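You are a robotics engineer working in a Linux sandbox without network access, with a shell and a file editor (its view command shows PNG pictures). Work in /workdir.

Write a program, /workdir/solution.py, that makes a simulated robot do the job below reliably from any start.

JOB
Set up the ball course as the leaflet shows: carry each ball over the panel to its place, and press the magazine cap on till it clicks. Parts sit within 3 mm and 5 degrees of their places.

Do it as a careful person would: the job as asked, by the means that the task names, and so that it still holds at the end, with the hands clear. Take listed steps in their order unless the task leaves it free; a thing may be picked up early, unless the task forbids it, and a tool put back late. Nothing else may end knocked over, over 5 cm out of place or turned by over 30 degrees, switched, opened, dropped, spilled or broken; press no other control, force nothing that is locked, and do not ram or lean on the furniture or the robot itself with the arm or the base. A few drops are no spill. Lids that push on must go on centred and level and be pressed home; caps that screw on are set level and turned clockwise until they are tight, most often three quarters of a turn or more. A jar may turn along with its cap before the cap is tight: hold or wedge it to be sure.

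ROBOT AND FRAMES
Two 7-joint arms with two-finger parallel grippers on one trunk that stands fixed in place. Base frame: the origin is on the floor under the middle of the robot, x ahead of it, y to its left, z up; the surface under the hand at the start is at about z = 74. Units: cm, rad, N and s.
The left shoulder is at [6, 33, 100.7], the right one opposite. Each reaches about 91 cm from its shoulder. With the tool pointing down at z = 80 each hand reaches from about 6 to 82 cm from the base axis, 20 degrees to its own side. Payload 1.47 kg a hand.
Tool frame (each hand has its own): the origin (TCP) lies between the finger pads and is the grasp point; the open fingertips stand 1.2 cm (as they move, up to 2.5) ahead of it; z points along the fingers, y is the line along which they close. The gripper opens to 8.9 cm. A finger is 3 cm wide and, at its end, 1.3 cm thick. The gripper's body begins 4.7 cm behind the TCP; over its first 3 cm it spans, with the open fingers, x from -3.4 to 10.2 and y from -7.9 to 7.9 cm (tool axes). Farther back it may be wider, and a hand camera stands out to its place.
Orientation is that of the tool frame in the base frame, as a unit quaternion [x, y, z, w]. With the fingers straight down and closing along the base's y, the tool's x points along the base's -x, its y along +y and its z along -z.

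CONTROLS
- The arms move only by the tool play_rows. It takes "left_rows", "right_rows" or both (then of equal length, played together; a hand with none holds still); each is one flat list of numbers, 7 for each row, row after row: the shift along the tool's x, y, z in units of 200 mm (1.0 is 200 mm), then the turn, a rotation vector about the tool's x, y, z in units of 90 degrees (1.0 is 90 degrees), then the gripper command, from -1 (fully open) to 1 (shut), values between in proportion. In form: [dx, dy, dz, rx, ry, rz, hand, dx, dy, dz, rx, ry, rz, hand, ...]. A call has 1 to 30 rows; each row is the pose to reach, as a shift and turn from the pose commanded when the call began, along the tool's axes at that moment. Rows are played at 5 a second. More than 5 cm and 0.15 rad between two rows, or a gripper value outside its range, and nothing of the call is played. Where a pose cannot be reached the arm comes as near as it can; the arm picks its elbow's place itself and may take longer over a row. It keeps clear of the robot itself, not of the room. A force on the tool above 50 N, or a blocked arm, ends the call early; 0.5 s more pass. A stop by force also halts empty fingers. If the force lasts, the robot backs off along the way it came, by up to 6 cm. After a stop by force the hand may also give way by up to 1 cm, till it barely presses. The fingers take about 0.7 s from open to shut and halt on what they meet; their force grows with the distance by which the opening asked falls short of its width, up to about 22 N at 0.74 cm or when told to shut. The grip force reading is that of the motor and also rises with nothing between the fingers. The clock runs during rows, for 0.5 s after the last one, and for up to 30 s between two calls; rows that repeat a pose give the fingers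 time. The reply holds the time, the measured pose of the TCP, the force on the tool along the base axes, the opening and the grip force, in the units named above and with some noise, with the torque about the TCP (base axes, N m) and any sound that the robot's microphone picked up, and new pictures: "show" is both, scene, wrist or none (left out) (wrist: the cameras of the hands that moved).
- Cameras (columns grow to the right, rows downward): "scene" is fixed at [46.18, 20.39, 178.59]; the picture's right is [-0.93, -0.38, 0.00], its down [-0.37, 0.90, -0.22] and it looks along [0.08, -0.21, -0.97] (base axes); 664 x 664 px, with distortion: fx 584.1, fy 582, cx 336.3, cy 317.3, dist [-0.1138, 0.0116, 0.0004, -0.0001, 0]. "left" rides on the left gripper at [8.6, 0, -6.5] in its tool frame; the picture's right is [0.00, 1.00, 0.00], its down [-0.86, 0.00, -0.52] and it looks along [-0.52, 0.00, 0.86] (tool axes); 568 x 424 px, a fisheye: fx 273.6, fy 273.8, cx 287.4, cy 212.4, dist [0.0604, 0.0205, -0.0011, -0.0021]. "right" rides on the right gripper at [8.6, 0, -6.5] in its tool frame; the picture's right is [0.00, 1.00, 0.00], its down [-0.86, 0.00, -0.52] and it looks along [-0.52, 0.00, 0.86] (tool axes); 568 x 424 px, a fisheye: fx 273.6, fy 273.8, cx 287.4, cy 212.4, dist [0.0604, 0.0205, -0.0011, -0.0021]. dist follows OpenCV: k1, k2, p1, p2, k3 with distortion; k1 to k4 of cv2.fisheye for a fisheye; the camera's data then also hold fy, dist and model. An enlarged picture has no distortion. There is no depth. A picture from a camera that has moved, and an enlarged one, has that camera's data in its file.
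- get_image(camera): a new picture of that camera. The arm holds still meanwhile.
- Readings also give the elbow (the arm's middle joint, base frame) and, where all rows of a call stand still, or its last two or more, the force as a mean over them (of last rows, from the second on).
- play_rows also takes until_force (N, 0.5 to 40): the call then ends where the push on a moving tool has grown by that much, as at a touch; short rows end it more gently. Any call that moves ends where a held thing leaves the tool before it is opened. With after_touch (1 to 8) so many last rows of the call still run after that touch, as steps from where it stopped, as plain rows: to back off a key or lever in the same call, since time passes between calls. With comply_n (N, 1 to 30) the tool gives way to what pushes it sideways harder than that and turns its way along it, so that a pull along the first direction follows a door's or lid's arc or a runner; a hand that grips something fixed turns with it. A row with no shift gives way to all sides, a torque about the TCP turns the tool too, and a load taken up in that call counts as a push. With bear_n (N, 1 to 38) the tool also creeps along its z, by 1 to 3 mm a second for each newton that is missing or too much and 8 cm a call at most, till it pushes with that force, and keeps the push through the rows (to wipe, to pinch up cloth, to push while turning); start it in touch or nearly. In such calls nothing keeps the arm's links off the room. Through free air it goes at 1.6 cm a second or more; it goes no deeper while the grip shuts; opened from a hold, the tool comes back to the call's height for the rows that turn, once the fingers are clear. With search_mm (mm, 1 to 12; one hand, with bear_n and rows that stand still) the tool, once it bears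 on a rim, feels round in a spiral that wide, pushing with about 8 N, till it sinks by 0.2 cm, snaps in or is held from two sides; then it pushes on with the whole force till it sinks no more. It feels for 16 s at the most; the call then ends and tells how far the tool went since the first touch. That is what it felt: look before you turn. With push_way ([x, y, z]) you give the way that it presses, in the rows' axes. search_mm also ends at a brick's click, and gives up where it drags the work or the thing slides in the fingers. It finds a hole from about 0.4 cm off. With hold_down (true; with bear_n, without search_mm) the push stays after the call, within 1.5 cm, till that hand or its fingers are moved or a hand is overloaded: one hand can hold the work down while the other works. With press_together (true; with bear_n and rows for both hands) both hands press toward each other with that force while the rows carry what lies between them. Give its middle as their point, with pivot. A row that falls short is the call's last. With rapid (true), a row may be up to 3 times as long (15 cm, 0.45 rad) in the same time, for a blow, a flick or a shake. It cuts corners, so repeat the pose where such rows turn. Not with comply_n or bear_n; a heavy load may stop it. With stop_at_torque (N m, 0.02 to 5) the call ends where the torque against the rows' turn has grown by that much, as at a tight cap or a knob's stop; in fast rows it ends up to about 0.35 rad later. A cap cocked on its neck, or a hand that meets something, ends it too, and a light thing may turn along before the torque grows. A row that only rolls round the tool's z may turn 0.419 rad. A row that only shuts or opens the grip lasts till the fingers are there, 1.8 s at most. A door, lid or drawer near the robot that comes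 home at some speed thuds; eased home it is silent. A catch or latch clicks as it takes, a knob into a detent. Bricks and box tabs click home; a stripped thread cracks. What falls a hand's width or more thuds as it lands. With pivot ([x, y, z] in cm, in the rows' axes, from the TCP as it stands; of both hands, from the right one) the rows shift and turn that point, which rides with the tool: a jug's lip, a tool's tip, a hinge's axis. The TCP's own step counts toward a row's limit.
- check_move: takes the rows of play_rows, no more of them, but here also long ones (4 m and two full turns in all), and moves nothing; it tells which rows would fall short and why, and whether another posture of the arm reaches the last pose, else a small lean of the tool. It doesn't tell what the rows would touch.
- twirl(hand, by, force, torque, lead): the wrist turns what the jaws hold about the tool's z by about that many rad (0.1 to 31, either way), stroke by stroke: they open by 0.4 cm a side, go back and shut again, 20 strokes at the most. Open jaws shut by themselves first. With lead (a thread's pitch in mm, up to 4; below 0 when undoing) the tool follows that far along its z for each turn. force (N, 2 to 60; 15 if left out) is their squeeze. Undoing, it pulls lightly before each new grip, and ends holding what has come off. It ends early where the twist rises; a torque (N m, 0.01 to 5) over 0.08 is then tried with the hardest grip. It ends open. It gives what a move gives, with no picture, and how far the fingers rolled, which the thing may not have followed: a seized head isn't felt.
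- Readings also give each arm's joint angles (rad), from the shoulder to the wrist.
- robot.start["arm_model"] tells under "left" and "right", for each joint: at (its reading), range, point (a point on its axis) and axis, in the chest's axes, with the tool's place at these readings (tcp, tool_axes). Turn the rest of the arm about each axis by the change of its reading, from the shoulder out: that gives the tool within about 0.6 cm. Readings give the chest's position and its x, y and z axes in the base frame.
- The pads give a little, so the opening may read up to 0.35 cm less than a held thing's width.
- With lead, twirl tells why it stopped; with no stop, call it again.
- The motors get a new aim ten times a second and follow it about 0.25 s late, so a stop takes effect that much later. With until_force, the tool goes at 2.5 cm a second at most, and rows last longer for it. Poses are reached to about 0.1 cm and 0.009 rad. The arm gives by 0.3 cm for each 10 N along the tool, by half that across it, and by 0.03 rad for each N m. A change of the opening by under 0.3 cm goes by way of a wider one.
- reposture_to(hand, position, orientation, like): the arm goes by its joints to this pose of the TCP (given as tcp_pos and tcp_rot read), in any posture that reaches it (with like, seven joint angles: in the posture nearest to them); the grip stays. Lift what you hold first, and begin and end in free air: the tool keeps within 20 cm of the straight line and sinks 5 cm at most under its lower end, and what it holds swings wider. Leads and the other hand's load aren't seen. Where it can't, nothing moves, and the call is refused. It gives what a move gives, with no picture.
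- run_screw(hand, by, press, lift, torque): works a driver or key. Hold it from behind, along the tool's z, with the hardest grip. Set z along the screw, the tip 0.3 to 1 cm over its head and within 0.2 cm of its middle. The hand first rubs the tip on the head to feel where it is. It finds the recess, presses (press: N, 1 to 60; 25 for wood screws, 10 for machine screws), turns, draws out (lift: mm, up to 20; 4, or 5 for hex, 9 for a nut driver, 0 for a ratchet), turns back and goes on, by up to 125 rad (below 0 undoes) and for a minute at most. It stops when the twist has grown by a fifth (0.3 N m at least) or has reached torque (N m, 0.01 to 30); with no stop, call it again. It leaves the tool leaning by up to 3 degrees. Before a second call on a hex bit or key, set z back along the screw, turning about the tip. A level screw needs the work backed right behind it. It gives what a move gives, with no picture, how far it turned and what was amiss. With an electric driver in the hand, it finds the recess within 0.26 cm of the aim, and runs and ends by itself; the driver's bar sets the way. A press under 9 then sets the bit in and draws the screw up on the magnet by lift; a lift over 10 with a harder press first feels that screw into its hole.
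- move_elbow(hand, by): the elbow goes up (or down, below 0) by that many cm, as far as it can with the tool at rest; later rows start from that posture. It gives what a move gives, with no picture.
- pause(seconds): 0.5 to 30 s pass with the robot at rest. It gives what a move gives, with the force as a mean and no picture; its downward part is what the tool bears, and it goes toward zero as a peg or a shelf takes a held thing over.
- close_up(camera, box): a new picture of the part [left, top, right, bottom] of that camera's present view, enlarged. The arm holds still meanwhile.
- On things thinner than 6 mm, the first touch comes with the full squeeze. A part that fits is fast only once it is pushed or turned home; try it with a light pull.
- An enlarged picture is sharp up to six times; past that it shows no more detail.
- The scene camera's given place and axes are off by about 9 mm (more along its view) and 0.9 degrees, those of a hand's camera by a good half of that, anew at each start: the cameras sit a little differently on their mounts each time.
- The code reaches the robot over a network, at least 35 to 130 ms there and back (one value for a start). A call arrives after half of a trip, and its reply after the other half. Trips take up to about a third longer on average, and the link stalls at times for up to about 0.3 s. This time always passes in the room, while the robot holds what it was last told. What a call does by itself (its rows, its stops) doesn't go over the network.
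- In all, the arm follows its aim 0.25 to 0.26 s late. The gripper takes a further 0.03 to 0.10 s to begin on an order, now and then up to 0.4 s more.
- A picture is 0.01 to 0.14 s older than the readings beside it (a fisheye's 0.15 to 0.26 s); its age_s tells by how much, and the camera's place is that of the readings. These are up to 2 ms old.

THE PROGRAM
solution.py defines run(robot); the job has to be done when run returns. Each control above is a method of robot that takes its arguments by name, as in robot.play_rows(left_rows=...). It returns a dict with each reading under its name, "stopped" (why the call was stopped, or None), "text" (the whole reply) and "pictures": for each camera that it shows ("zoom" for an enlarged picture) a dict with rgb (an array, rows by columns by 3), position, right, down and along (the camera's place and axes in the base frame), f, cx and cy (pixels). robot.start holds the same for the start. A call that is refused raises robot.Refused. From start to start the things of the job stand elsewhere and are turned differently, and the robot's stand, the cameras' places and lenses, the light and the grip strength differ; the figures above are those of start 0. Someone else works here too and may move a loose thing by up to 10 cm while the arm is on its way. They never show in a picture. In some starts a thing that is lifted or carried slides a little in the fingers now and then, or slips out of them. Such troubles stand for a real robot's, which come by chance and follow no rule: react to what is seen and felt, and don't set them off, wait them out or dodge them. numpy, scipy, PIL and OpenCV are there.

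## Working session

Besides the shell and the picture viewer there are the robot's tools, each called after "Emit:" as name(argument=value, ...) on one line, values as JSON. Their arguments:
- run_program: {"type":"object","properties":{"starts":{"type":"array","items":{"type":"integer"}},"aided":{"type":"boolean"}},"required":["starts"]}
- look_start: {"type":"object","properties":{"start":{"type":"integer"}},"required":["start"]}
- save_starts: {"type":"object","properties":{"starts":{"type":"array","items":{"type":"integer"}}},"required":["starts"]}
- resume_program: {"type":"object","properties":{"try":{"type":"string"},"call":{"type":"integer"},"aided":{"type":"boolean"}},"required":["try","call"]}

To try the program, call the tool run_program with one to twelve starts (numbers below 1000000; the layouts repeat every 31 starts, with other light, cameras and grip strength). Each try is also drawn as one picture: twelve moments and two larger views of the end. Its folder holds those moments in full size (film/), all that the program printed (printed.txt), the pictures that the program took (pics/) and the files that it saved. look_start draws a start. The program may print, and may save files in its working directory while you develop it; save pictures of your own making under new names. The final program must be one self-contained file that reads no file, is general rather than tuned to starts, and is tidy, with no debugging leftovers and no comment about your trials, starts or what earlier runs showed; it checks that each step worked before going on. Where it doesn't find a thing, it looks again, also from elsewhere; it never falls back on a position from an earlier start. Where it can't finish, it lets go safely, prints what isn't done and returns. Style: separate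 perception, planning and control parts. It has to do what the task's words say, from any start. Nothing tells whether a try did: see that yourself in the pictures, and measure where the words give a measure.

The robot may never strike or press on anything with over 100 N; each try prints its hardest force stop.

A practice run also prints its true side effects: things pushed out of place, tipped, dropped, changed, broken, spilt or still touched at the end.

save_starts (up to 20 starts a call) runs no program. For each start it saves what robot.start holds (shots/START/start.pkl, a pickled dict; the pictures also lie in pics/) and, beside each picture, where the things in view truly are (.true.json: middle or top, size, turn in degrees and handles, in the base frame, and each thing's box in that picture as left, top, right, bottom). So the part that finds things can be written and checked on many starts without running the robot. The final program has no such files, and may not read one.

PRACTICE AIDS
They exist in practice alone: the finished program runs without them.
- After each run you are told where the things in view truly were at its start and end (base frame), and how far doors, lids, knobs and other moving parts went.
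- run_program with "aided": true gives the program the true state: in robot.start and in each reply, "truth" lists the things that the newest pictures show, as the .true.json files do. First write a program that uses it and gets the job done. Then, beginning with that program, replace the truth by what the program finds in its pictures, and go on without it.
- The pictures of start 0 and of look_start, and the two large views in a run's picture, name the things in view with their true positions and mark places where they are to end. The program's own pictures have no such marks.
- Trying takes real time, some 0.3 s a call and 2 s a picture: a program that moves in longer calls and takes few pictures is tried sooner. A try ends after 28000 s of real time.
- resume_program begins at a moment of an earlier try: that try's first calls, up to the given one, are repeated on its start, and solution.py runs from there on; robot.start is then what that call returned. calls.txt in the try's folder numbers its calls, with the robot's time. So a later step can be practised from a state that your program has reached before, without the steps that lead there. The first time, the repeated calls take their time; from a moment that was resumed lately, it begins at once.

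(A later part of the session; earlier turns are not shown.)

```bash
cd /workdir; cat src/e_kin.py src/f_plan.py src/g_control.py
```

```text
# ======================================================================================
# Planning
# ======================================================================================

SHOULDERS = {"left": np.array([6, 33, 100.7]), "right": np.array([6, -33, 100.7])}
SIDES = {"left": 1, "right": -1}
DOWNWARD = np.diag([1.0, -1.0, -1.0])
WRIST_BACK, WRIST_OFFSET, ARM_SPAN = 24.7, 7.6, 63.5
MOST_TWIST = 125


def other(side):
    return "left" if side == "right" else "right"


def stance(position, yaw, tilt=0.0, roll=0.0):
    """A tool pose. The camera is on the yaw side; with tilt the fingers point that way, raising the camera."""
    return Pose(position, turn(Z, yaw) @ turn(Y, -tilt) @ turn(X, roll) @ DOWNWARD)


def stance_of(side, pose, twist=0.0):
    """Position, yaw, tilt and roll of a tool pose, with the yaw nearest to the given twist of the wrist."""
    yaw, pitch, roll = Rotation.from_matrix(pose.R @ DOWNWARD).as_euler("ZYX", degrees=True)
    about = azimuth(pose.p - SHOULDERS[side]) + twist
    return np.r_[pose.p, about + wrap(yaw - about), -pitch, roll]


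def wrist_of(side, position, axis):
    """Where the forearm ends when the arm is stretched toward a tool at this position with this z axis."""
    hub = position - WRIST_BACK * axis
    inward = SHOULDERS[side] - hub
    return hub + WRIST_OFFSET * unit(inward - (inward * axis).sum(-1, keepdims=True) * axis)


def reach_left(side, position, axis):
    """How many cm the arm has to spare there."""
    distance = np.linalg.norm(wrist_of(side, position, axis) - SHOULDERS[side], axis=-1)
    return np.minimum(ARM_SPAN - distance, distance - 13)


def drawn_in(side, pose):
    """The pose, brought toward the shoulder as far as it takes to reach it."""
    inward = unit((SHOULDERS[side] - pose.p) * [1, 1, 0])
    for _ in range(40):
        if reach_left(side, pose.p, pose.axis) > 1:
            break
        pose = pose.shifted(inward)
    return pose


def leaned(side, pose):
    """The pose, leaned away from the shoulder as far as it takes to reach it."""
    lean = turn(unit(np.cross(pose.p - SHOULDERS[side], Z)), 1)
    for _ in range(30):
        if reach_left(side, pose.p, pose.axis) > 0.5:
            break
        pose = Pose(pose.p, lean @ pose.R)
    return drawn_in(side, pose) if reach_left(side, pose.p, pose.axis) < 0 else pose


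def viewpoint(target, yaw, tilt, distance):
    """The tool pose from which the hand's camera faces the target."""
    camera = stance((0, 0, 0), yaw, tilt) @ CAMERA_MOUNT
    return stance(target - distance * camera.axis - camera.p, yaw, tilt)


def parking(side):
    return stance((30, 46 * SIDES[side], 110), 0, 10)


def sweep(corners, step, swing):
    """Poses through a list of stances, at most `step` cm and `swing` degrees apart, slowing down at each."""
    stances = []
    for a, b in zip(corners, corners[1:]):
        effort = max(np.linalg.norm(b[:3] - a[:3]) / step, abs(b[3:] - a[3:]).sum() / swing)
        if effort > 0.5:
            pace = np.r_[0.5, np.ones(int(np.ceil(effort)) - 1), 0.5]
            stances += [a + share * (b - a) for share in np.cumsum(pace) / pace.sum()]
        elif effort > 0.02:
            stances.append(b)
    return [stance(s[:3], *s[3:]) for s in stances or corners[-1:]]


class Seat(NamedTuple):
    """Where the hand is to leave a thing, and how far above that the thing comes clear of what holds it."""
    thing: Thing
    pose: Pose
    depth: float


class Step(NamedTuple):
    """A step of the leaflet: the thing's place on its carrier, and how far it is to fall there from the hand."""
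    thing: Thing
    carrier: Thing
    place: np.ndarray
    depth: float
    fall: float = 0.0

    def target(self, table):
        return table.poses[self.carrier] @ Pose(self.place)

    def seat(self, table):
        return Seat(self.thing, self.target(table) @ Pose(self.fall * Z), self.depth)


def in_tube(ball, layer):
    height = (2 * layer + 1) * Ball.RADIUS
    return Step(ball, TUBE, height * Z, 0.6, Tube.HEIGHT + 1.4 - height)


def on_stand(ball, stand):
    return Step(ball, stand, (stand.height + np.sqrt(Ball.RADIUS ** 2 - Stand.HOLLOW ** 2)) * Z, 0.6)


STEPS = (Step(PLATE, PANEL, Panel.TOP * Z, Panel.GUIDE_MOUTH[2] - Panel.TOP),
         Step(TUBE, PANEL, Panel.TUBE_MOUTH - Panel.SOCKET_DEPTH * Z, Panel.SOCKET_DEPTH),
         in_tube(BLACK, 0), in_tube(WHITE, 1), in_tube(RED, 2),
         Step(CAP, TUBE, (Tube.HEIGHT - Cap.SKIRT) * Z, Cap.SKIRT),
         Step(SHORT_STAND, PANEL, Panel.NEAR_MOUTH - Panel.SOCKET_DEPTH * Z, Panel.SOCKET_DEPTH),
         Step(TALL_STAND, PANEL, Panel.FAR_MOUTH - Panel.SOCKET_DEPTH * Z, Panel.SOCKET_DEPTH),
         on_stand(ORANGE, SHORT_STAND), on_stand(GREEN, TALL_STAND))


class Stop(NamedTuple):
    """A tool pose at which to take or leave a thing, and how wide the fingers open there."""
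    cost: float
    tool: Pose
    opening: float


class Transfer(NamedTuple):
    cost: float
    side: str
    pick: Stop
    place: Stop


def spins(step):
    return [Pose(R=turn(Z, yaw)) for yaw in range(0, 360, step)]


def hold(point, width, bite, tilt, aside=0.0):
    """The tool pose that has the point `bite` cm behind the fingertips and `aside` cm off the pads' middle."""
    return stance(point, 0, tilt) @ Pose((-aside, 0, bite - tip_reach(width)))


def holds_of(thing):
    """The ways to hold a thing, as tool poses in its frame, and the turns that leave the thing as it is."""
    tilts = (0, 7, 14, 21, 30, 40, 50, 60, 70, 80, 90, -10, -25, -45)
    if isinstance(thing, Ball):
        return ([hold(0 * Z, thing.width, 0.9, 0)],
                [spin @ Pose(R=turn(Y, -tilt) @ turn(X, roll)) for spin in spins(10)
                 for tilt in (0, 6, 12, 18, 25, 32, 40, -10) for roll in (0, -11, 11)])
    if thing is PLATE:
        return [hold((thing.HEIGHT - 1.2) * Z, thing.width, 1.8, tilt) for tilt in (0, 10, 20, -10, -20)], spins(180)
    if thing is CAP:
        return [hold((0.35 + 0.85 * np.sin(np.radians(abs(tilt)))) * Z, thing.width, 0, tilt, -0.7 * np.clip(tilt / 15, -1, 1))
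                for tilt in (0, 6, 12, 18, 24, 30, 36, -8, -16)], spins(10)
    if thing is TUBE:
        return [hold((thing.HEIGHT - 1.8) * Z, thing.width, 1.6, tilt) for tilt in tilts], spins(10)
    return [hold((thing.height - 0.6) * Z, thing.width, 1.3, tilt) for tilt in tilts], spins(10)


class Room:
    """What the hand has to keep clear of."""
    CRUISE = TABLE + 15.0
    FAR = 2.0

    def __init__(self, table, without=None):
        self.clouds = [pose(thing.skin) for thing, pose in table.poses.items() if thing is not without]
        self.lows, self.highs = np.array([(cloud.min(0), cloud.max(0)) for cloud in self.clouds]).swapaxes(0, 1)

    def gaps(self, side, tool, body):
        """How far the body (a list of solids in the tool's frame) and the forearm keep from the table and each thing."""
        wrist = wrist_of(side, tool.p, tool.axis)
        forearm = cylinder(5.5, (-4, 25)).placed(Pose(wrist, aligning(Z, SHOULDERS[side] - wrist)))
        gaps = np.full(len(self.clouds) + 1, self.FAR)
        for solids in [part.placed(tool) for part in body] + [forearm]:
            low, high = solids.bounds()
            gaps[-1] = min(gaps[-1], 2 * (low[2] - TABLE))
            low, high = low - self.FAR, high + self.FAR
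            for i in np.flatnonzero(((self.highs > low) & (self.lows < high)).all(1)):
                near = self.clouds[i][((self.clouds[i] > low) & (self.clouds[i] < high)).all(1)]
                gaps[i] = solids.distance(near).min(initial=gaps[i])
        return gaps

    def above(self, tool, body, extra=0.0):
        """The tool pose, raised till the body clears whatever may stand loose on the table."""
        return tool.shifted(max(0.0, self.CRUISE + extra - join(body).placed(tool).bounds()[0][2]) * Z)

    def flight(self, side, tools, body):
        """A clear route from the first tool pose to above the last one, by way of those between."""
        best = (-np.inf, None)
        for extra in np.arange(0, 19, 1.5):
            route = [leaned(side, self.above(tool, body, extra)) for tool in tools]
            samples = sweep([stance_of(side, tool) for tool in route], 3.0, 15.0)
            gap = min(self.gaps(side, tool, body).min() for tool in samples)
            if gap > best[0] + 0.1:
                best = gap, route
            if gap >= self.FAR:
                break
        return best[1]


def posture_costs(side, tools, rise):
    """How awkward each pose is for the arm, which must be able to rise from it; infinite where it cannot be taken."""
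    position, axes = np.array([tool.p for tool in tools]), np.array([tool.R for tool in tools])
    spare = np.minimum(*(reach_left(side, position + lift * Z, axes[:, :, 2]) for lift in (0, rise)))
    outward, heading = position - SHOULDERS[side], np.cross(Z, axes[:, :, 1])
    twist = abs(wrap(np.degrees(np.arctan2(heading[:, 1], heading[:, 0]) - np.arctan2(outward[:, 1], outward[:, 0]))))
    tilt, roll = np.degrees(np.arccos(np.clip(-axes[:, 2, 2], -1, 1))), np.degrees(np.arcsin(abs(axes[:, 2, 1])))
    costs = (1 - ramp(spare, 0.5, 5)) ** 2 + 1.5 * (twist / MOST_TWIST) ** 3 + tilt / 40 + roll / 15
    return np.where((spare > 0.5) & (twist < MOST_TWIST) & (tilt < 92) & (roll < 20), costs, np.inf)


def best_stop(room, side, tools, rise, openings, bound):
    """The best of some tool poses, if it costs less than the bound."""
    best, costs = None, posture_costs(side, tools, rise)
    bodies = [[HAND_BODY, fingers(opening)] for _, opening in openings]
    for rank, i in enumerate(np.argsort(costs)):
        if costs[i] >= bound or best and rank > 50 * best.cost:
            break
        for (extra, opening), body in zip(openings, bodies):
            if costs[i] + extra < bound:
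                gaps = room.gaps(side, tools[i], body)
                total = costs[i] + extra + 3 * ((1 - gaps / room.FAR) ** 2).sum()
                if gaps.min() > 0.15 and total < bound:
                    best, bound = Stop(total, tools[i], opening), total - 0.1
    return best


def plan_transfer(table, seat, sides=tuple(SIDES), refused=()):
    """Chooses the arm and the tool poses that take a thing to its seat, or returns None.

    `refused` lists tool poses that have turned out not to work.
    """
    thing, start = seat.thing, table.poses[seat.thing]
    room, (holds, turns), best = Room(table, thing), holds_of(thing), None
    if isinstance(thing, Ball):
        start = Pose(start.p)

    def stop(side, pose, way, rise, openings, bound):
        tools = [pose @ spin @ way for spin in turns]
        tools = [tool for tool in tools if not any(side == s and tool.near(other, 1.0, 20) for s, other in refused)]
        return best_stop(room, side, tools, rise, openings, bound)

    for way, side in itertools.product(holds, sides):
        bound = best.cost if best else 30.0
        pick = stop(side, start, way, 4.0, [(0, thing.width + 2.4), (0.8, thing.width + 1.2)], bound)
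        place = pick and stop(side, seat.pose, way, seat.depth + 2, [(0, thing.width + 1.5)], bound - pick.cost)
        if place:
            best = Transfer(pick.cost + place.cost, side, pick, place)
    return best


def following(thing, tool, before, after):
    """The tool pose that stands to the thing at `after` as the given one did at `before`, turned no more than need be."""
    return squared_up(thing, tool, tool.inverse() @ before, after)


def squared_up(thing, tool, grip, goal):
    """The tool pose nearest to the given one that puts the held thing at the goal."""
    held = tool @ grip
    if isinstance(thing, Ball):
        correction = np.eye(3)
    elif thing is PLATE:
        correction = max((goal.R @ spin.R @ held.R.T for spin in spins(180)), key=np.trace)
    else:
        correction = aligning(held.axis, goal.axis)
    return Pose(goal.p - correction @ tool.R @ grip.p, correction @ tool.R)


def plan_place(table, seat, side, grip, planned):
    """Where the tool has to be to seat a thing as it now sits in the fingers, or None. The planned stop is kept if it still does."""
    room, openings = Room(table, seat.thing), [(0, planned.opening)]
    kept = squared_up(seat.thing, planned.tool, grip, seat.pose)
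    if reach_left(side, kept.p + seat.depth * Z, kept.axis) > -0.3 and room.gaps(side, kept, [HAND_BODY, fingers(planned.opening)]).min() > 0:
        return planned._replace(tool=kept)
    way = Pose(-grip.p @ DOWNWARD, DOWNWARD) if isinstance(seat.thing, Ball) else grip.inverse()
    return best_stop(room, side, [seat.pose @ spin @ way for spin in holds_of(seat.thing)[1]], seat.depth + 1, openings, 30.0)


def corner_first(depth):
    """Poses of the plate, from its seat, that lead it into the guides: one corner goes in and leans on its guide, then the other."""
    corner, lean = -6 * X, turn(Y, -4)
    path = [Pose(corner + (x, 0, depth + z), lean) @ Pose(-corner) for x, z in ((0.17, 0.4), (0.17, -0.5), (-0.16, -0.5), (-0.12, -1.3))]
    return path + [Pose((depth - 1.3) * Z)]


# ======================================================================================
# Control
# ======================================================================================

class Setback(Exception):
    """Something did not go as planned; the step may be tried again."""


def clicked(reply):
    return any(word in str(reply.get("heard")) for word in ("click", "snap"))


class Rig:
    """The robot's arms and cameras, with their latest readings."""
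    PACES = {"quick": (9.0, 18.0), "steady": (4.5, 7.8), "slow": (2.0, 4.0), "feel": (0.45, 1.5), "creep": (0.15, 1.0)}

    def __init__(self, robot):
        self.robot, self.readings = robot, dict(robot.start)
        self.cameras = {name: Camera(name) for name in ("scene", *SIDES)}
        self.asked_opening = dict.fromkeys(SIDES, OPEN)

    def tool(self, side):
        return Pose(self.readings[side + "_tcp_pos"], Rotation.from_quat(self.readings[side + "_tcp_rot"]).as_matrix())

    def opening(self, side):
        return self.readings[side + "_opening"]

    def force(self, side):
        return np.array(self.readings[side + "_ft_force"])

    def stance(self, side):
        return stance_of(side, self.tool(side), SIDES[side] * np.degrees(self.readings[side + "_joint angles"][6]))

    def view(self, camera, picture):
        if camera in SIDES:
            return View(picture, self.cameras[camera], self.tool(camera), self.opening(camera))
        return View(picture, self.cameras[camera])

    def start_views(self):
        return [self.view(name, picture) for name, picture in self.robot.start["pictures"].items()]

    def look(self, camera):
        return self.view(camera, self.robot.get_image(camera=camera)["pictures"][camera])

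    def close_up(self, side, points, margin=1.0):
        """An enlarged view of the points from a hand's camera."""
        eye = self.tool(side) @ CAMERA_MOUNT
        wide = View({**self.robot.start["pictures"][side], "position": eye.p, **dict(zip(("right", "down", "along"), eye.R.T))}, Camera(side))
        pixels = wide.project(points)
        half = np.clip(np.ptp(pixels, axis=0).max() / 2 + margin * wide.scale_at(points.mean(0)), 48, 170)
        middle = np.clip((pixels.min(0) + pixels.max(0)) / 2, half, wide.size - half)
        frame = [int(edge) for edge in (*(middle - half), *(middle + half))]
        return self.view(side, self.robot.close_up(camera=side, box=frame)["pictures"]["zoom"])

    def play(self, steps, **options):
        """Plays rows given for each hand as poses in its present tool frame."""
        length, rows = max(map(len, steps.values())), {}
        for side, poses in steps.items():
            grip = float(np.clip(1 - 2 * self.asked_opening[side] / OPEN, -1, 1))
            poses = poses + poses[-1:] * (length - len(poses))
            rows[side + "_rows"] = [float(v) for p in poses for v in (*p.p / 20, *rotvec(p.R) / (np.pi / 2), grip)]
        reply = self.robot.play_rows(**rows, **options)
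        self.readings.update(reply)
        return reply

    def move(self, routes, pace="steady", rest=2, **options):
        """Takes each given hand through its list of poses and lets it come to rest. Returns the last reply."""
        paths = {side: sweep([self.stance(side)] + [stance_of(side, p) for p in poses], *self.PACES[pace])
                 for side, poses in routes.items()}
        paths = {side: poses + poses[-1:] * rest for side, poses in paths.items()}
        if pace == "quick":
            options["rapid"] = True
        while True:
            steps = {side: [self.tool(side).inverse() @ p for p in poses[:30]] for side, poses in paths.items()}
            overturned = [i for poses in steps.values() for i, p in enumerate(poses) if np.linalg.norm(rotvec(p.R)) > 2.8]
            count = max(1, min(overturned + [30]))
            reply = self.play({side: poses[:count] for side, poses in steps.items()}, **options)
            paths = {side: poses[count:] for side, poses in paths.items() if poses[count:]}
            if reply["stopped"] or not paths:
                return reply

    def shift(self, shifts, pace, rest=2, **options):
        """Moves each given hand straight by a vector of the base frame, without turning it."""
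        count = max(1, int(np.ceil(max(map(np.linalg.norm, shifts.values())) / self.PACES[pace][0])))
        shares = [*np.arange(1, count + 1) / count, *[1.0] * rest]
        if pace == "quick":
            options["rapid"] = True
        for first in range(0, len(shares), 30):
            begun = shares[first - 1] if first else 0.0
            reply = self.play({side: [Pose((share - begun) * shift @ self.tool(side).R) for share in shares[first:first + 30]]
                               for side, shift in shifts.items()}, **options)
            if reply["stopped"]:
                break
        return reply

    def set_fingers(self, side, opening):
        self.asked_opening[side] = opening
        return self.play({side: [Pose()] * 2})
```

```bash
cd /workdir; cat src/h_job.py; cat dev/rec.py dev/common.py
```

```text
class Lookout:
    """Takes the cameras where they are needed and keeps the map of the table up to date."""
    WIDE = (((-8, 24, 0), 0, 33, 46), ((4, 34, 0), 25, 50, 48))
    CLOSE = (((0, 2, 3), 40, 35, 33), ((0, 2, 3), -95, 35, 33))

    def __init__(self, rig):
        self.rig, self.table = rig, None

    def travel(self, goals):
        """Takes empty hands to the given poses, over everything that is known."""
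        rig, routes = self.rig, {}
        for side, goal in goals.items():
            if not rig.tool(side).near(goal, 1, 3):
                body = [HAND_BODY, fingers(max(rig.opening(side), rig.asked_opening[side]))]
                routes[side] = Room(self.table).flight(side, [rig.tool(side), goal], body) if self.table else [goal]
        if routes:
            rig.move(routes, "quick")

    def tour(self, middle, enlarge=False):
        """Goes round the table with both hands, yielding the views of each stop."""
        rig = self.rig

        def station(side, offset, yaw, tilt, distance):
            return drawn_in(side, viewpoint(middle + np.multiply(offset, (1, SIDES[side], 1)), yaw * SIDES[side], tilt, distance))

        rig.asked_opening = dict.fromkeys(SIDES, OPEN)
        for stop in self.WIDE:
            self.travel({side: station(side, *stop) for side in SIDES})
            yield [rig.look(side) for side in SIDES]
        for side in reversed(SIDES):
            views = []
            for stop in self.CLOSE:
                self.travel({side: station(side, *stop), other(side): parking(other(side))})
                views.append(rig.look(side))
                if enlarge:
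                    views.append(rig.close_up(side, middle + grid((-8, 8), (-17, 17), [Panel.TOP])))
            yield views
        self.travel({side: parking(side) for side in SIDES})
        yield [rig.look("scene")]

    def find_panel(self):
        """Finds the panel, calibrates the cameras on it, and returns the plain views that were taken for that."""
        rig = self.rig
        guess, share = rough_panel(rig.start_views())
        rig.shift({side: max(110 - rig.tool(side).p[2], 0) * Z for side in SIDES}, "quick", rest=0)
        for _ in range(3):
            if share < 0.3:
                self.travel({side: stance((40, 22 * sign, 115), 0, 35) for side, sign in SIDES.items()})
                guess, share = rough_panel([rig.look(camera) for camera in rig.cameras])
            if guess is not None:
                views = sum(self.tour(guess.p, enlarge=True), [])
                panel, agreeing = calibrate(views, guess)
                if all(sum(view.camera.name == side for view in agreeing) >= 3 for side in SIDES):
                    self.table = Table(panel)
                    return [view for view in views if view.plain and (view.camera.name in SIDES or view in agreeing)]
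            share = 0.0
        raise Setback("the panel was not found")

    def search(self, views, things):
        """Looks for the things all over the table, first where they were last seen."""
        table = self.table
        search = Search(table, views, table.panel.p[:2] + (8, -8), (42, 62))
        for thing in things:
            hints = [table.poses.pop(thing)] if thing in table.poses else []
            if thing is PARTS_RACK and PLATE in table.poses:
                hints += [table.poses[PLATE] @ spin @ PartsRack.SLOT.inverse() for spin in spins(180)]
            pose = search.find(thing, hints)
            if pose is not None:
                table.poses[thing] = pose

    def survey(self):
        self.search(self.find_panel(), (LEAFLET, BINDER, BALL_RACK, PLATE, PARTS_RACK, *PARTS[1:]))

    def relocate(self, things):
        """Finds loose things anew, from ever more places till all of them show."""
        views, missing = [], list(things)
        for batch in self.tour(self.table.panel.p):
            views += batch
            if len(views) >= 4:
                self.search(views, missing)
                missing = [thing for thing in things if thing not in self.table.poses]
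                if not missing:
                    return

    def check_around(self, side, thing, loose):
        """Makes sure from above that the thing and its loose neighbours are where they were. Returns those that are not."""
        table, view, moved = self.table, self.rig.look(side), []
        middle = table.poses[thing].p
        for near in [thing] + [t for t in loose if t is not thing and t in table.poses]:
            before = table.poses[near]
            if near is thing or np.linalg.norm(before.p - middle) < 26 and table.shows(near, view):
                sighting = table.examine(near, [before], [view], 0.44)
                if near is thing and sighting.sure:
                    table.poses[near] = sighting.pose
                elif near is thing or sighting.edges < 0.3:
                    pose = Search(table, [view], before.p[:2], (20, 20)).find(near)
                    if pose is not None:
                        table.poses[near] = pose
                        moved.append(near)
                    elif near is thing:
                        raise Setback(f"the {thing} is no longer where it was")
        return moved

    def pinpoint(self, side, thing):
        """Measures a loose thing in an enlarged view. Returns whether it is there."""
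        before = self.table.poses[thing]
        view = self.rig.close_up(side, before(thing.skin))
        sighting = self.table.examine(thing, [before], [view], 0.66, STANDING)
        if sighting.sure:
            self.table.poses[thing] = sighting.pose
        return sighting.sure

    def measure_grip(self, side, thing, grip):
        """The held thing's pose in the tool frame."""
        tool = self.rig.tool(side)
        sighting = self.table.examine_held(thing, grip, self.rig.close_up(side, (tool @ grip)(thing.skin), 1.5))
        if sighting.edges < 0.3:
            raise Setback(f"the {thing} does not show between the fingers")
        return tool.inverse() @ sighting.pose

    def confirm(self, step, views):
        """Tells whether the step's thing shows at its place; if so, notes its pose."""
        thing, target = step.thing, step.target(self.table)
        table = Table(self.table.panel.shifted(-20 * Z)) if step.fall else self.table
        sighting = table.examine(thing, [self.table.poses.get(thing, target)], views, 0.22, FREE)
        off = np.linalg.norm(sighting.pose(thing.solids.centre.mean(0)) - target(thing.solids.centre.mean(0)))
        lean = 0 if isinstance(thing, Ball) else angle_between(sighting.pose.axis, target.axis)
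        placed = sighting.edges > 0.35 and off < (0.8 if step.fall else 0.3) and lean < 4
        if placed:
            self.table.poses[thing] = sighting.pose
        return placed


class Handler:
    """Picks things up, carries them and puts them in their seats."""

    def __init__(self, rig, lookout):
        self.rig, self.lookout, self.table = rig, lookout, lookout.table
        self.refused = []
        self.side = self.thing = self.grip = self.origin = None

    @property
    def holding(self):
        return self.thing is not None and abs(self.rig.opening(self.side) - self.thing.width + 0.1) < 0.4

    def go(self, route, pace, stop=None, **options):
        """Moves the working hand. Returns whether a touch ended the move; raises where anything else went wrong."""
        reply = self.rig.move({self.side: route}, pace, **options)
        if self.thing is not None and not self.holding:
            raise Setback(f"the {self.thing} slipped out of the fingers")
        if reply["stopped"] and "until_force" not in options:
            raise Setback(reply["stopped"])
        if not reply["stopped"] and not self.rig.tool(self.side).near(route[-1], 1.0, 4):
            self.refused.append((self.side, stop.tool if stop else route[-1]))
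            raise Setback("the arm fell short of a pose")
        return bool(reply["stopped"])

    def approach(self, seat, loose):
        """Brings the open fingers right over the thing, following it if it is moved meanwhile. Returns the plan."""
        rig, table, thing = self.rig, self.table, seat.thing
        for _ in range(5):
            plan, planned_at = plan_transfer(table, seat, refused=self.refused), table.poses[thing]
            if plan is None:
                raise Setback(f"no hand can take the {thing} to its place")
            side = self.side = plan.side
            self.lookout.travel({other(side): parking(other(side))})
            rig.asked_opening[side] = plan.pick.opening
            self.lookout.travel({side: plan.pick.tool})
            if self.lookout.check_around(side, thing, loose):
                continue
            tool = following(thing, plan.pick.tool, planned_at, table.poses[thing])
            rise = thing.solids.placed(table.poses[thing]).bounds()[1][2] + 1.5 - fingers(plan.pick.opening).placed(tool).bounds()[0][2]
            self.go([leaned(side, tool.shifted(rise * Z))], "steady", plan.pick)
            if self.lookout.pinpoint(side, thing):
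                return plan._replace(pick=plan.pick._replace(tool=following(thing, plan.pick.tool, planned_at, table.poses[thing])))
        raise Setback(f"the {thing} could not be made out from above")

    def take(self, seat, loose):
        """Picks the thing up. Returns the stop that was planned for leaving it."""
        rig, thing = self.rig, seat.thing
        plan = self.approach(seat, loose)
        if self.go([plan.pick.tool], "feel", plan.pick, rest=1, until_force=5):
            self.refused.append((self.side, plan.pick.tool))
            raise Setback(f"the fingers met something on their way to the {thing}")
        rig.set_fingers(self.side, 0)
        self.thing, self.grip = thing, plan.place.tool.inverse() @ seat.pose
        self.origin = Seat(thing, self.table.poses.pop(thing), 1.5), plan.pick
        if not self.holding:
            raise Setback(f"the fingers did not close on the {thing}")
        self.go([rig.tool(self.side).shifted(3 * Z)], "slow", rest=0)
        return plan.place

    def carry(self, seat, stop, by_way_of=()):
        rig, side = self.rig, self.side
        body = [HAND_BODY, fingers(self.thing.width), self.thing.solids.placed(self.grip)]
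        over = leaned(side, stop.tool.shifted((seat.depth + 2.5) * Z))
        between = [Pose((*point[:2], over.p[2]), over.R) for point in by_way_of]
        self.go(Room(self.table).flight(side, [rig.tool(side), *between, over], body) + [over], "steady", stop)

    def aim(self, seat, stop):
        """Looks how the thing sits in the fingers and brings it just over its seat. Returns the stop that seats it."""
        for _ in range(4):
            self.grip = self.lookout.measure_grip(self.side, self.thing, self.grip)
            before, stop = stop, plan_place(self.table, seat, self.side, self.grip, stop)
            if stop is None:
                raise Setback(f"the {self.thing} has turned too far in the fingers")
            if stop.tool.near(before.tool, 0.5, 3):
                break
            self.carry(seat, stop) if not stop.tool.near(before.tool, 8, 30) else \
                self.go([leaned(self.side, stop.tool.shifted((seat.depth + 2.5) * Z))], "slow", stop)
        self.line_up(stop.tool.shifted((seat.depth + 0.5) * Z), stop)
        return stop

    def line_up(self, tool, stop):
        """Goes to the tool pose, and takes out what is left sideways at the held thing's foot."""
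        self.go([tool], "slow", stop, rest=1)
        for _ in range(3):
            error = tool(self.grip.p) - self.rig.tool(self.side)(self.grip.p)
            if np.hypot(*error[:2]) < 0.06:
                break
            self.rig.shift({self.side: error}, "slow", rest=1)

    def height_over(self, seat):
        return (self.rig.tool(self.side)(self.grip.p) - seat.pose.p)[2]

    def insert(self, seat, stop):
        """Pushes the thing down into its socket or guides till it meets the floor. Returns the stop that was used."""
        for aside in (0 * X, 0 * X, *(0.15 * spokes(4))):
            stop = self.aim(seat, stop)
            goal = stop.tool.shifted(aside)
            if self.thing is PLATE:
                lead = [seat.pose @ pose @ seat.pose.inverse() @ goal for pose in corner_first(seat.depth)]
                self.line_up(lead[0], stop)
                caught = self.go(lead[1:], "creep", stop, rest=0, until_force=12)
            else:
                caught = self.go([goal.shifted((seat.depth + 0.3) * Z), goal.shifted((seat.depth - 0.5) * Z)], "creep", stop, rest=0, until_force=7)
            if not caught:
                self.go([goal.shifted(0.3 * Z)], "feel", stop, rest=0, until_force=12)
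                self.rig.shift({self.side: -(self.height_over(seat) + 0.6) * Z}, "creep", rest=0, until_force=8)
            if self.height_over(seat) < 0.25:
                return stop
            self.rig.shift({self.side: (seat.depth + 1.5 - self.height_over(seat)) * Z}, "slow")
        raise Setback(f"the {self.thing} did not go in")

    def press_on(self, seat, stop):
        """Sets the cap on the tube and presses. Returns the stop that was used and whether the cap clicked."""
        stop = self.aim(seat, stop)
        reply = self.rig.shift({self.side: -(self.height_over(seat) + 1.0) * Z}, "creep", rest=1, until_force=20)
        return stop, clicked(reply)

    def press_again(self, seat, stop):
        """Presses on the middle of the cap with the shut fingertips. Returns whether it clicked."""
        rig, side = self.rig, self.side
        top = Pose(seat.pose(Cap.HEIGHT * Z), stop.tool.R)
        tips = fingers(0).placed(Pose(R=top.R)).skin(0.3)
        touch = top.shifted(-tips[tips[:, 2] < tips[:, 2].min() + 0.03].mean(0))
        rig.set_fingers(side, 0)
        self.go([touch.shifted(1.5 * Z)], "slow", stop)
        reply = rig.shift({side: -2.8 * Z}, "creep", rest=1, until_force=28)
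        rig.asked_opening[side] = stop.opening
        self.go([leaned(side, touch.shifted(7 * Z))], "slow", stop)
        return clicked(reply)

    def set_down(self, seat, stop):
        """Lowers the thing onto its seat, or into the mouth of the tube. Returns the stop that was used."""
        stop = self.aim(seat, stop)
        self.go([stop.tool], "creep", stop, rest=1, until_force=4)
        if self.height_over(seat) > 0.7:
            raise Setback(f"the {self.thing} met something over its place")
        return stop

    def let_go(self, opening):
        """Opens the fingers and raises the hand. Returns where the thing was left."""
        left_at = self.rig.tool(self.side) @ self.grip
        self.rig.set_fingers(self.side, opening)
        self.thing = None
        self.go([leaned(self.side, self.rig.tool(self.side).shifted(rise * Z)) for rise in (3.5, 7)], "slow")
        return left_at

    def clear_out(self):
        """After a setback: puts back what is still held, opens the fingers and raises the hand."""
        rig = self.rig
        if self.holding:
            try:
                seat, stop = self.origin
                self.carry(seat, stop)
                self.table.poses[seat.thing] = seat.pose
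                self.set_down(seat, stop)
            except Setback:
                if self.holding:
                    rig.shift({self.side: -self.height_over(self.origin[0]) * Z}, "feel", until_force=4)
        if self.side:
            rig.set_fingers(self.side, min(OPEN, max(rig.opening(self.side), rig.asked_opening[self.side] - 1.5) + 1.5))
            rig.shift({self.side: 3 * Z}, "slow", rest=0)
        self.thing = None


# ======================================================================================
# The job
# ======================================================================================

class Job:
    MOST_SETBACKS = 10

    def __init__(self, robot):
        self.rig = Rig(robot)
        self.lookout = Lookout(self.rig)
        self.handler = None
        self.done = set()

    @property
    def table(self):
        return self.lookout.table

    def open_steps(self):
        return [step for step in STEPS if step.thing not in self.done]

    def loose(self):
        return [step.thing for step in self.open_steps()]

    def carry_out(self, step):
        handler, thing = self.handler, step.thing
        if thing not in self.table.poses:
            raise Setback(f"the {thing} was not found")
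        seat = step.seat(self.table)
        stop = handler.take(seat, self.loose())
        handler.carry(seat, stop, [self.table.panel(2 * Y)] if isinstance(thing, Ball) else [])
        snapped = True
        if isinstance(thing, Ball):
            stop = handler.set_down(seat, stop)
        elif thing is CAP:
            stop, snapped = handler.press_on(seat, stop)
        else:
            stop = handler.insert(seat, stop)
        handler.let_go(stop.opening)
        if not snapped and not handler.press_again(seat, stop):
            print("No click was heard from the cap.")
        view = self.rig.close_up(handler.side, step.target(self.table)(thing.skin))
        if not self.lookout.confirm(step, [view]):
            raise Setback(f"the {thing} does not show at its place")
        self.done.add(thing)

    def run(self):
        self.lookout.survey()
        self.handler = Handler(self.rig, self.lookout)
        setbacks = 0
        while self.open_steps() and setbacks < self.MOST_SETBACKS:
            try:
                self.carry_out(self.open_steps()[0])
            except Setback as trouble:
                print(f"Setback: {trouble}.")
                setbacks += 1
                self.handler.clear_out()
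                self.lookout.relocate(self.loose())
        self.lookout.travel({side: parking(side) for side in SIDES})


def run(robot):
    job = Job(robot)
    job.run()
    print("Not done: " + ", ".join(map(str, job.loose())) if job.loose() else "The ball course is set up.")


# ---- development recorder ----
import pickle, time
np.set_printoptions(suppress=True,precision=2,linewidth=200)
class _Rec:
    def __init__(s, robot):
        s.r = robot; s.start = robot.start; s.Refused = robot.Refused; s.f = open('rec.pkl', 'wb'); s.n = 0; s.clock=0
        pickle.dump(dict(robot.start), s.f)
    def __getattr__(s, name):
        def call(**k):
            try: out = getattr(s.r, name)(**k)
            except s.Refused as e:
                pickle.dump((name, k, {'refused': str(e)}), s.f); s.f.flush(); raise
            s.n += 1; s.clock=out.get('clock',s.clock)
            if out.get('heard') or out.get('stopped'): _log('   call',name,out.get('heard'),(out.get('stopped') or '')[:90])
            pickle.dump((name, k, dict(out)), s.f); s.f.flush()
            return out
        return call
_R=[None];_LOG=[None]
def _log(*a):
    if _LOG[0] is None: _LOG[0]=open('dev.log','w')
    print('%3d %3d'%(_R[0].n,_R[0].clock),*a,file=_LOG[0]);_LOG[0].flush()
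def _pe(a,b): return '%s %s'%(((a.p-b.p)*10).round(1),(rotvec(a.R@b.R.T)*1000).round())
def _wrap(owner,name,fmt):
    f=owner[name] if isinstance(owner,dict) else getattr(owner,name)
    def g(*a,**k):
        out=f(*a,**k);t=fmt(out,*a,**k)
        if t: _log(t)
        return out
    owner.__setitem__(name,g) if isinstance(owner,dict) else setattr(owner,name,g)
_wrap(Table,'examine',lambda o,self,th,gs,vs,*a,**k:'   ex %s %dv%s %.2f %.2f %s at %s'%(th,len(vs),'' if vs[0].plain else 'z',o.edges,o.colours,_pe(o.pose,gs[0]),o.pose.p))
_wrap(globals(),'plan_transfer',lambda o,tab,seat,**k:'PLAN %s '%seat.thing+('%s %.1f %s %s'%(o.side,o.cost,stance_of(o.side,o.pick.tool).round(),stance_of(o.side,o.place.tool).round()) if o else 'NONE'))
_wrap(Lookout,'measure_grip',lambda o,self,side,th,g:'  grip %s %s open %.2f'%(o.p,_pe(o,g),self.rig.opening(side)))
_wrap(Lookout,'confirm',lambda o,self,step,v:'  confirm %s %s'%(step.thing,o))
_wrap(Handler,'height_over',lambda o,self,seat:'  over %s F %s'%(((self.rig.tool(self.side)(self.grip.p)-seat.pose.p)*10).round(1),self.rig.force(self.side)))
_wrap(Lookout,'check_around',lambda o,*a:o and 'MOVED %s'%o)
_print=print
def print(*a,**k):
    if 'file' not in k: _log('>>',*a)
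    _print(*a,**k)
_run = run
def run(robot):
    t = time.time(); c = time.process_time();_R[0]=_Rec(robot)
    try: _run(_R[0])
    finally: print('real %.0f cpu %.0f' % (time.time() - t, time.process_time() - c))
import pickle,time,json,sys,glob,os
for f in sorted(glob.glob('/workdir/src/[a-f]_*.py')): exec(compile(open(f).read(),f,'exec'))
sys.path.insert(0,'/workdir/dev');from mont import mont
np.set_printoptions(suppress=True,precision=2,linewidth=200)
def loadlog(run):
    cams={n:Camera(n) for n in('scene','left','right')};V=[]
    for e in pickle.load(open(f'/workdir/runs/{run}/log.pkl','rb')):
        if 'pic' not in e: continue
        v=View(e['pic'],cams[e['cam']],None if e['tool'] is None else Pose(*e['tool']),e['opening']);v.tag=e['tag'];v.entry=e;V.append(v)
    return cams,V
def truth(start):
    T={}
    for c in ('scene','left','right'):
        for t in json.load(open(f'/workdir/shots/{start%31}/pics/000_{c}.true.json'))['things']: T[(t['name'],tuple(t['centre']))]=t
    return list(T.values())
def overlay(v,items,scale=1):
    im=cv2.resize(v.rgb,None,fx=scale,fy=scale,interpolation=cv2.INTER_CUBIC)
    for thing,pose in items:
        eye=pose.inverse()(v.pose.p);e=thing.outline(eye);vis=v.sees(pose(e.point))
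        if thing.cover is not None: vis&=~thing.cover.hides(e.point,eye)
        for u in (v.project(pose(e.point[vis]))+.5)*scale-.5: cv2.circle(im,(int(u[0]*16),int(u[1]*16)),11,(255,0,255),-1,cv2.LINE_AA,4)
    return im

import re
BALLS=('black','white','red','green','orange')
def run_truth(run):
    """True poses at the start, by short names (from the saved shots of the same layout)."""
    n=int(run.split('start')[1])%31
    T={}
    for c in ('scene','left','right'):
        for t in json.load(open(f'/workdir/shots/{n}/pics/000_{c}.true.json'))['things']: T.setdefault(t['name'],{})[tuple(t['centre'])]=t
    return {k:list(v.values()) for k,v in T.items()}
def calibrated(run,cache=True):
    cams,V=loadlog(run)
    f=f'/workdir/runs/{run}/cal.pkl'
    if cache and os.path.exists(f):
        p,R,F=pickle.load(open(f,'rb'))
        for n,c in cams.items(): c.fault=Pose(*F[n])
        return Pose(p,R),V
    g=rough_panel(V[:3])[0]
    pose,ok=calibrate([v for v in V[3:] if v.tag[:4] in('wide','clos','zoom','scen')][:13],g)
    pickle.dump((pose.p,pose.R,{n:(c.fault.p,c.fault.R) for n,c in cams.items()}),open(f,'wb'))
    print(run,'calibrated',pose.p,round(azimuth(pose.R[:,0]),2),len(ok))
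    return pose,V
SURVEYS=[os.path.basename(r) for r in sorted(glob.glob('/workdir/runs/00[89]_*'))]
def loadrec(run):
    f=open(glob.glob(f'/workdir/runs/{run}*/rec.pkl')[0] if not os.path.exists(run) else run,'rb');start=pickle.load(f);L=[]
    while True:
        try: L.append(pickle.load(f))
        except Exception: return start,L
def recpics(L):
    return [(i,k,p) for i,(n,a,r) in enumerate(L) for k,p in (r.get('pictures') or {}).items()]
```

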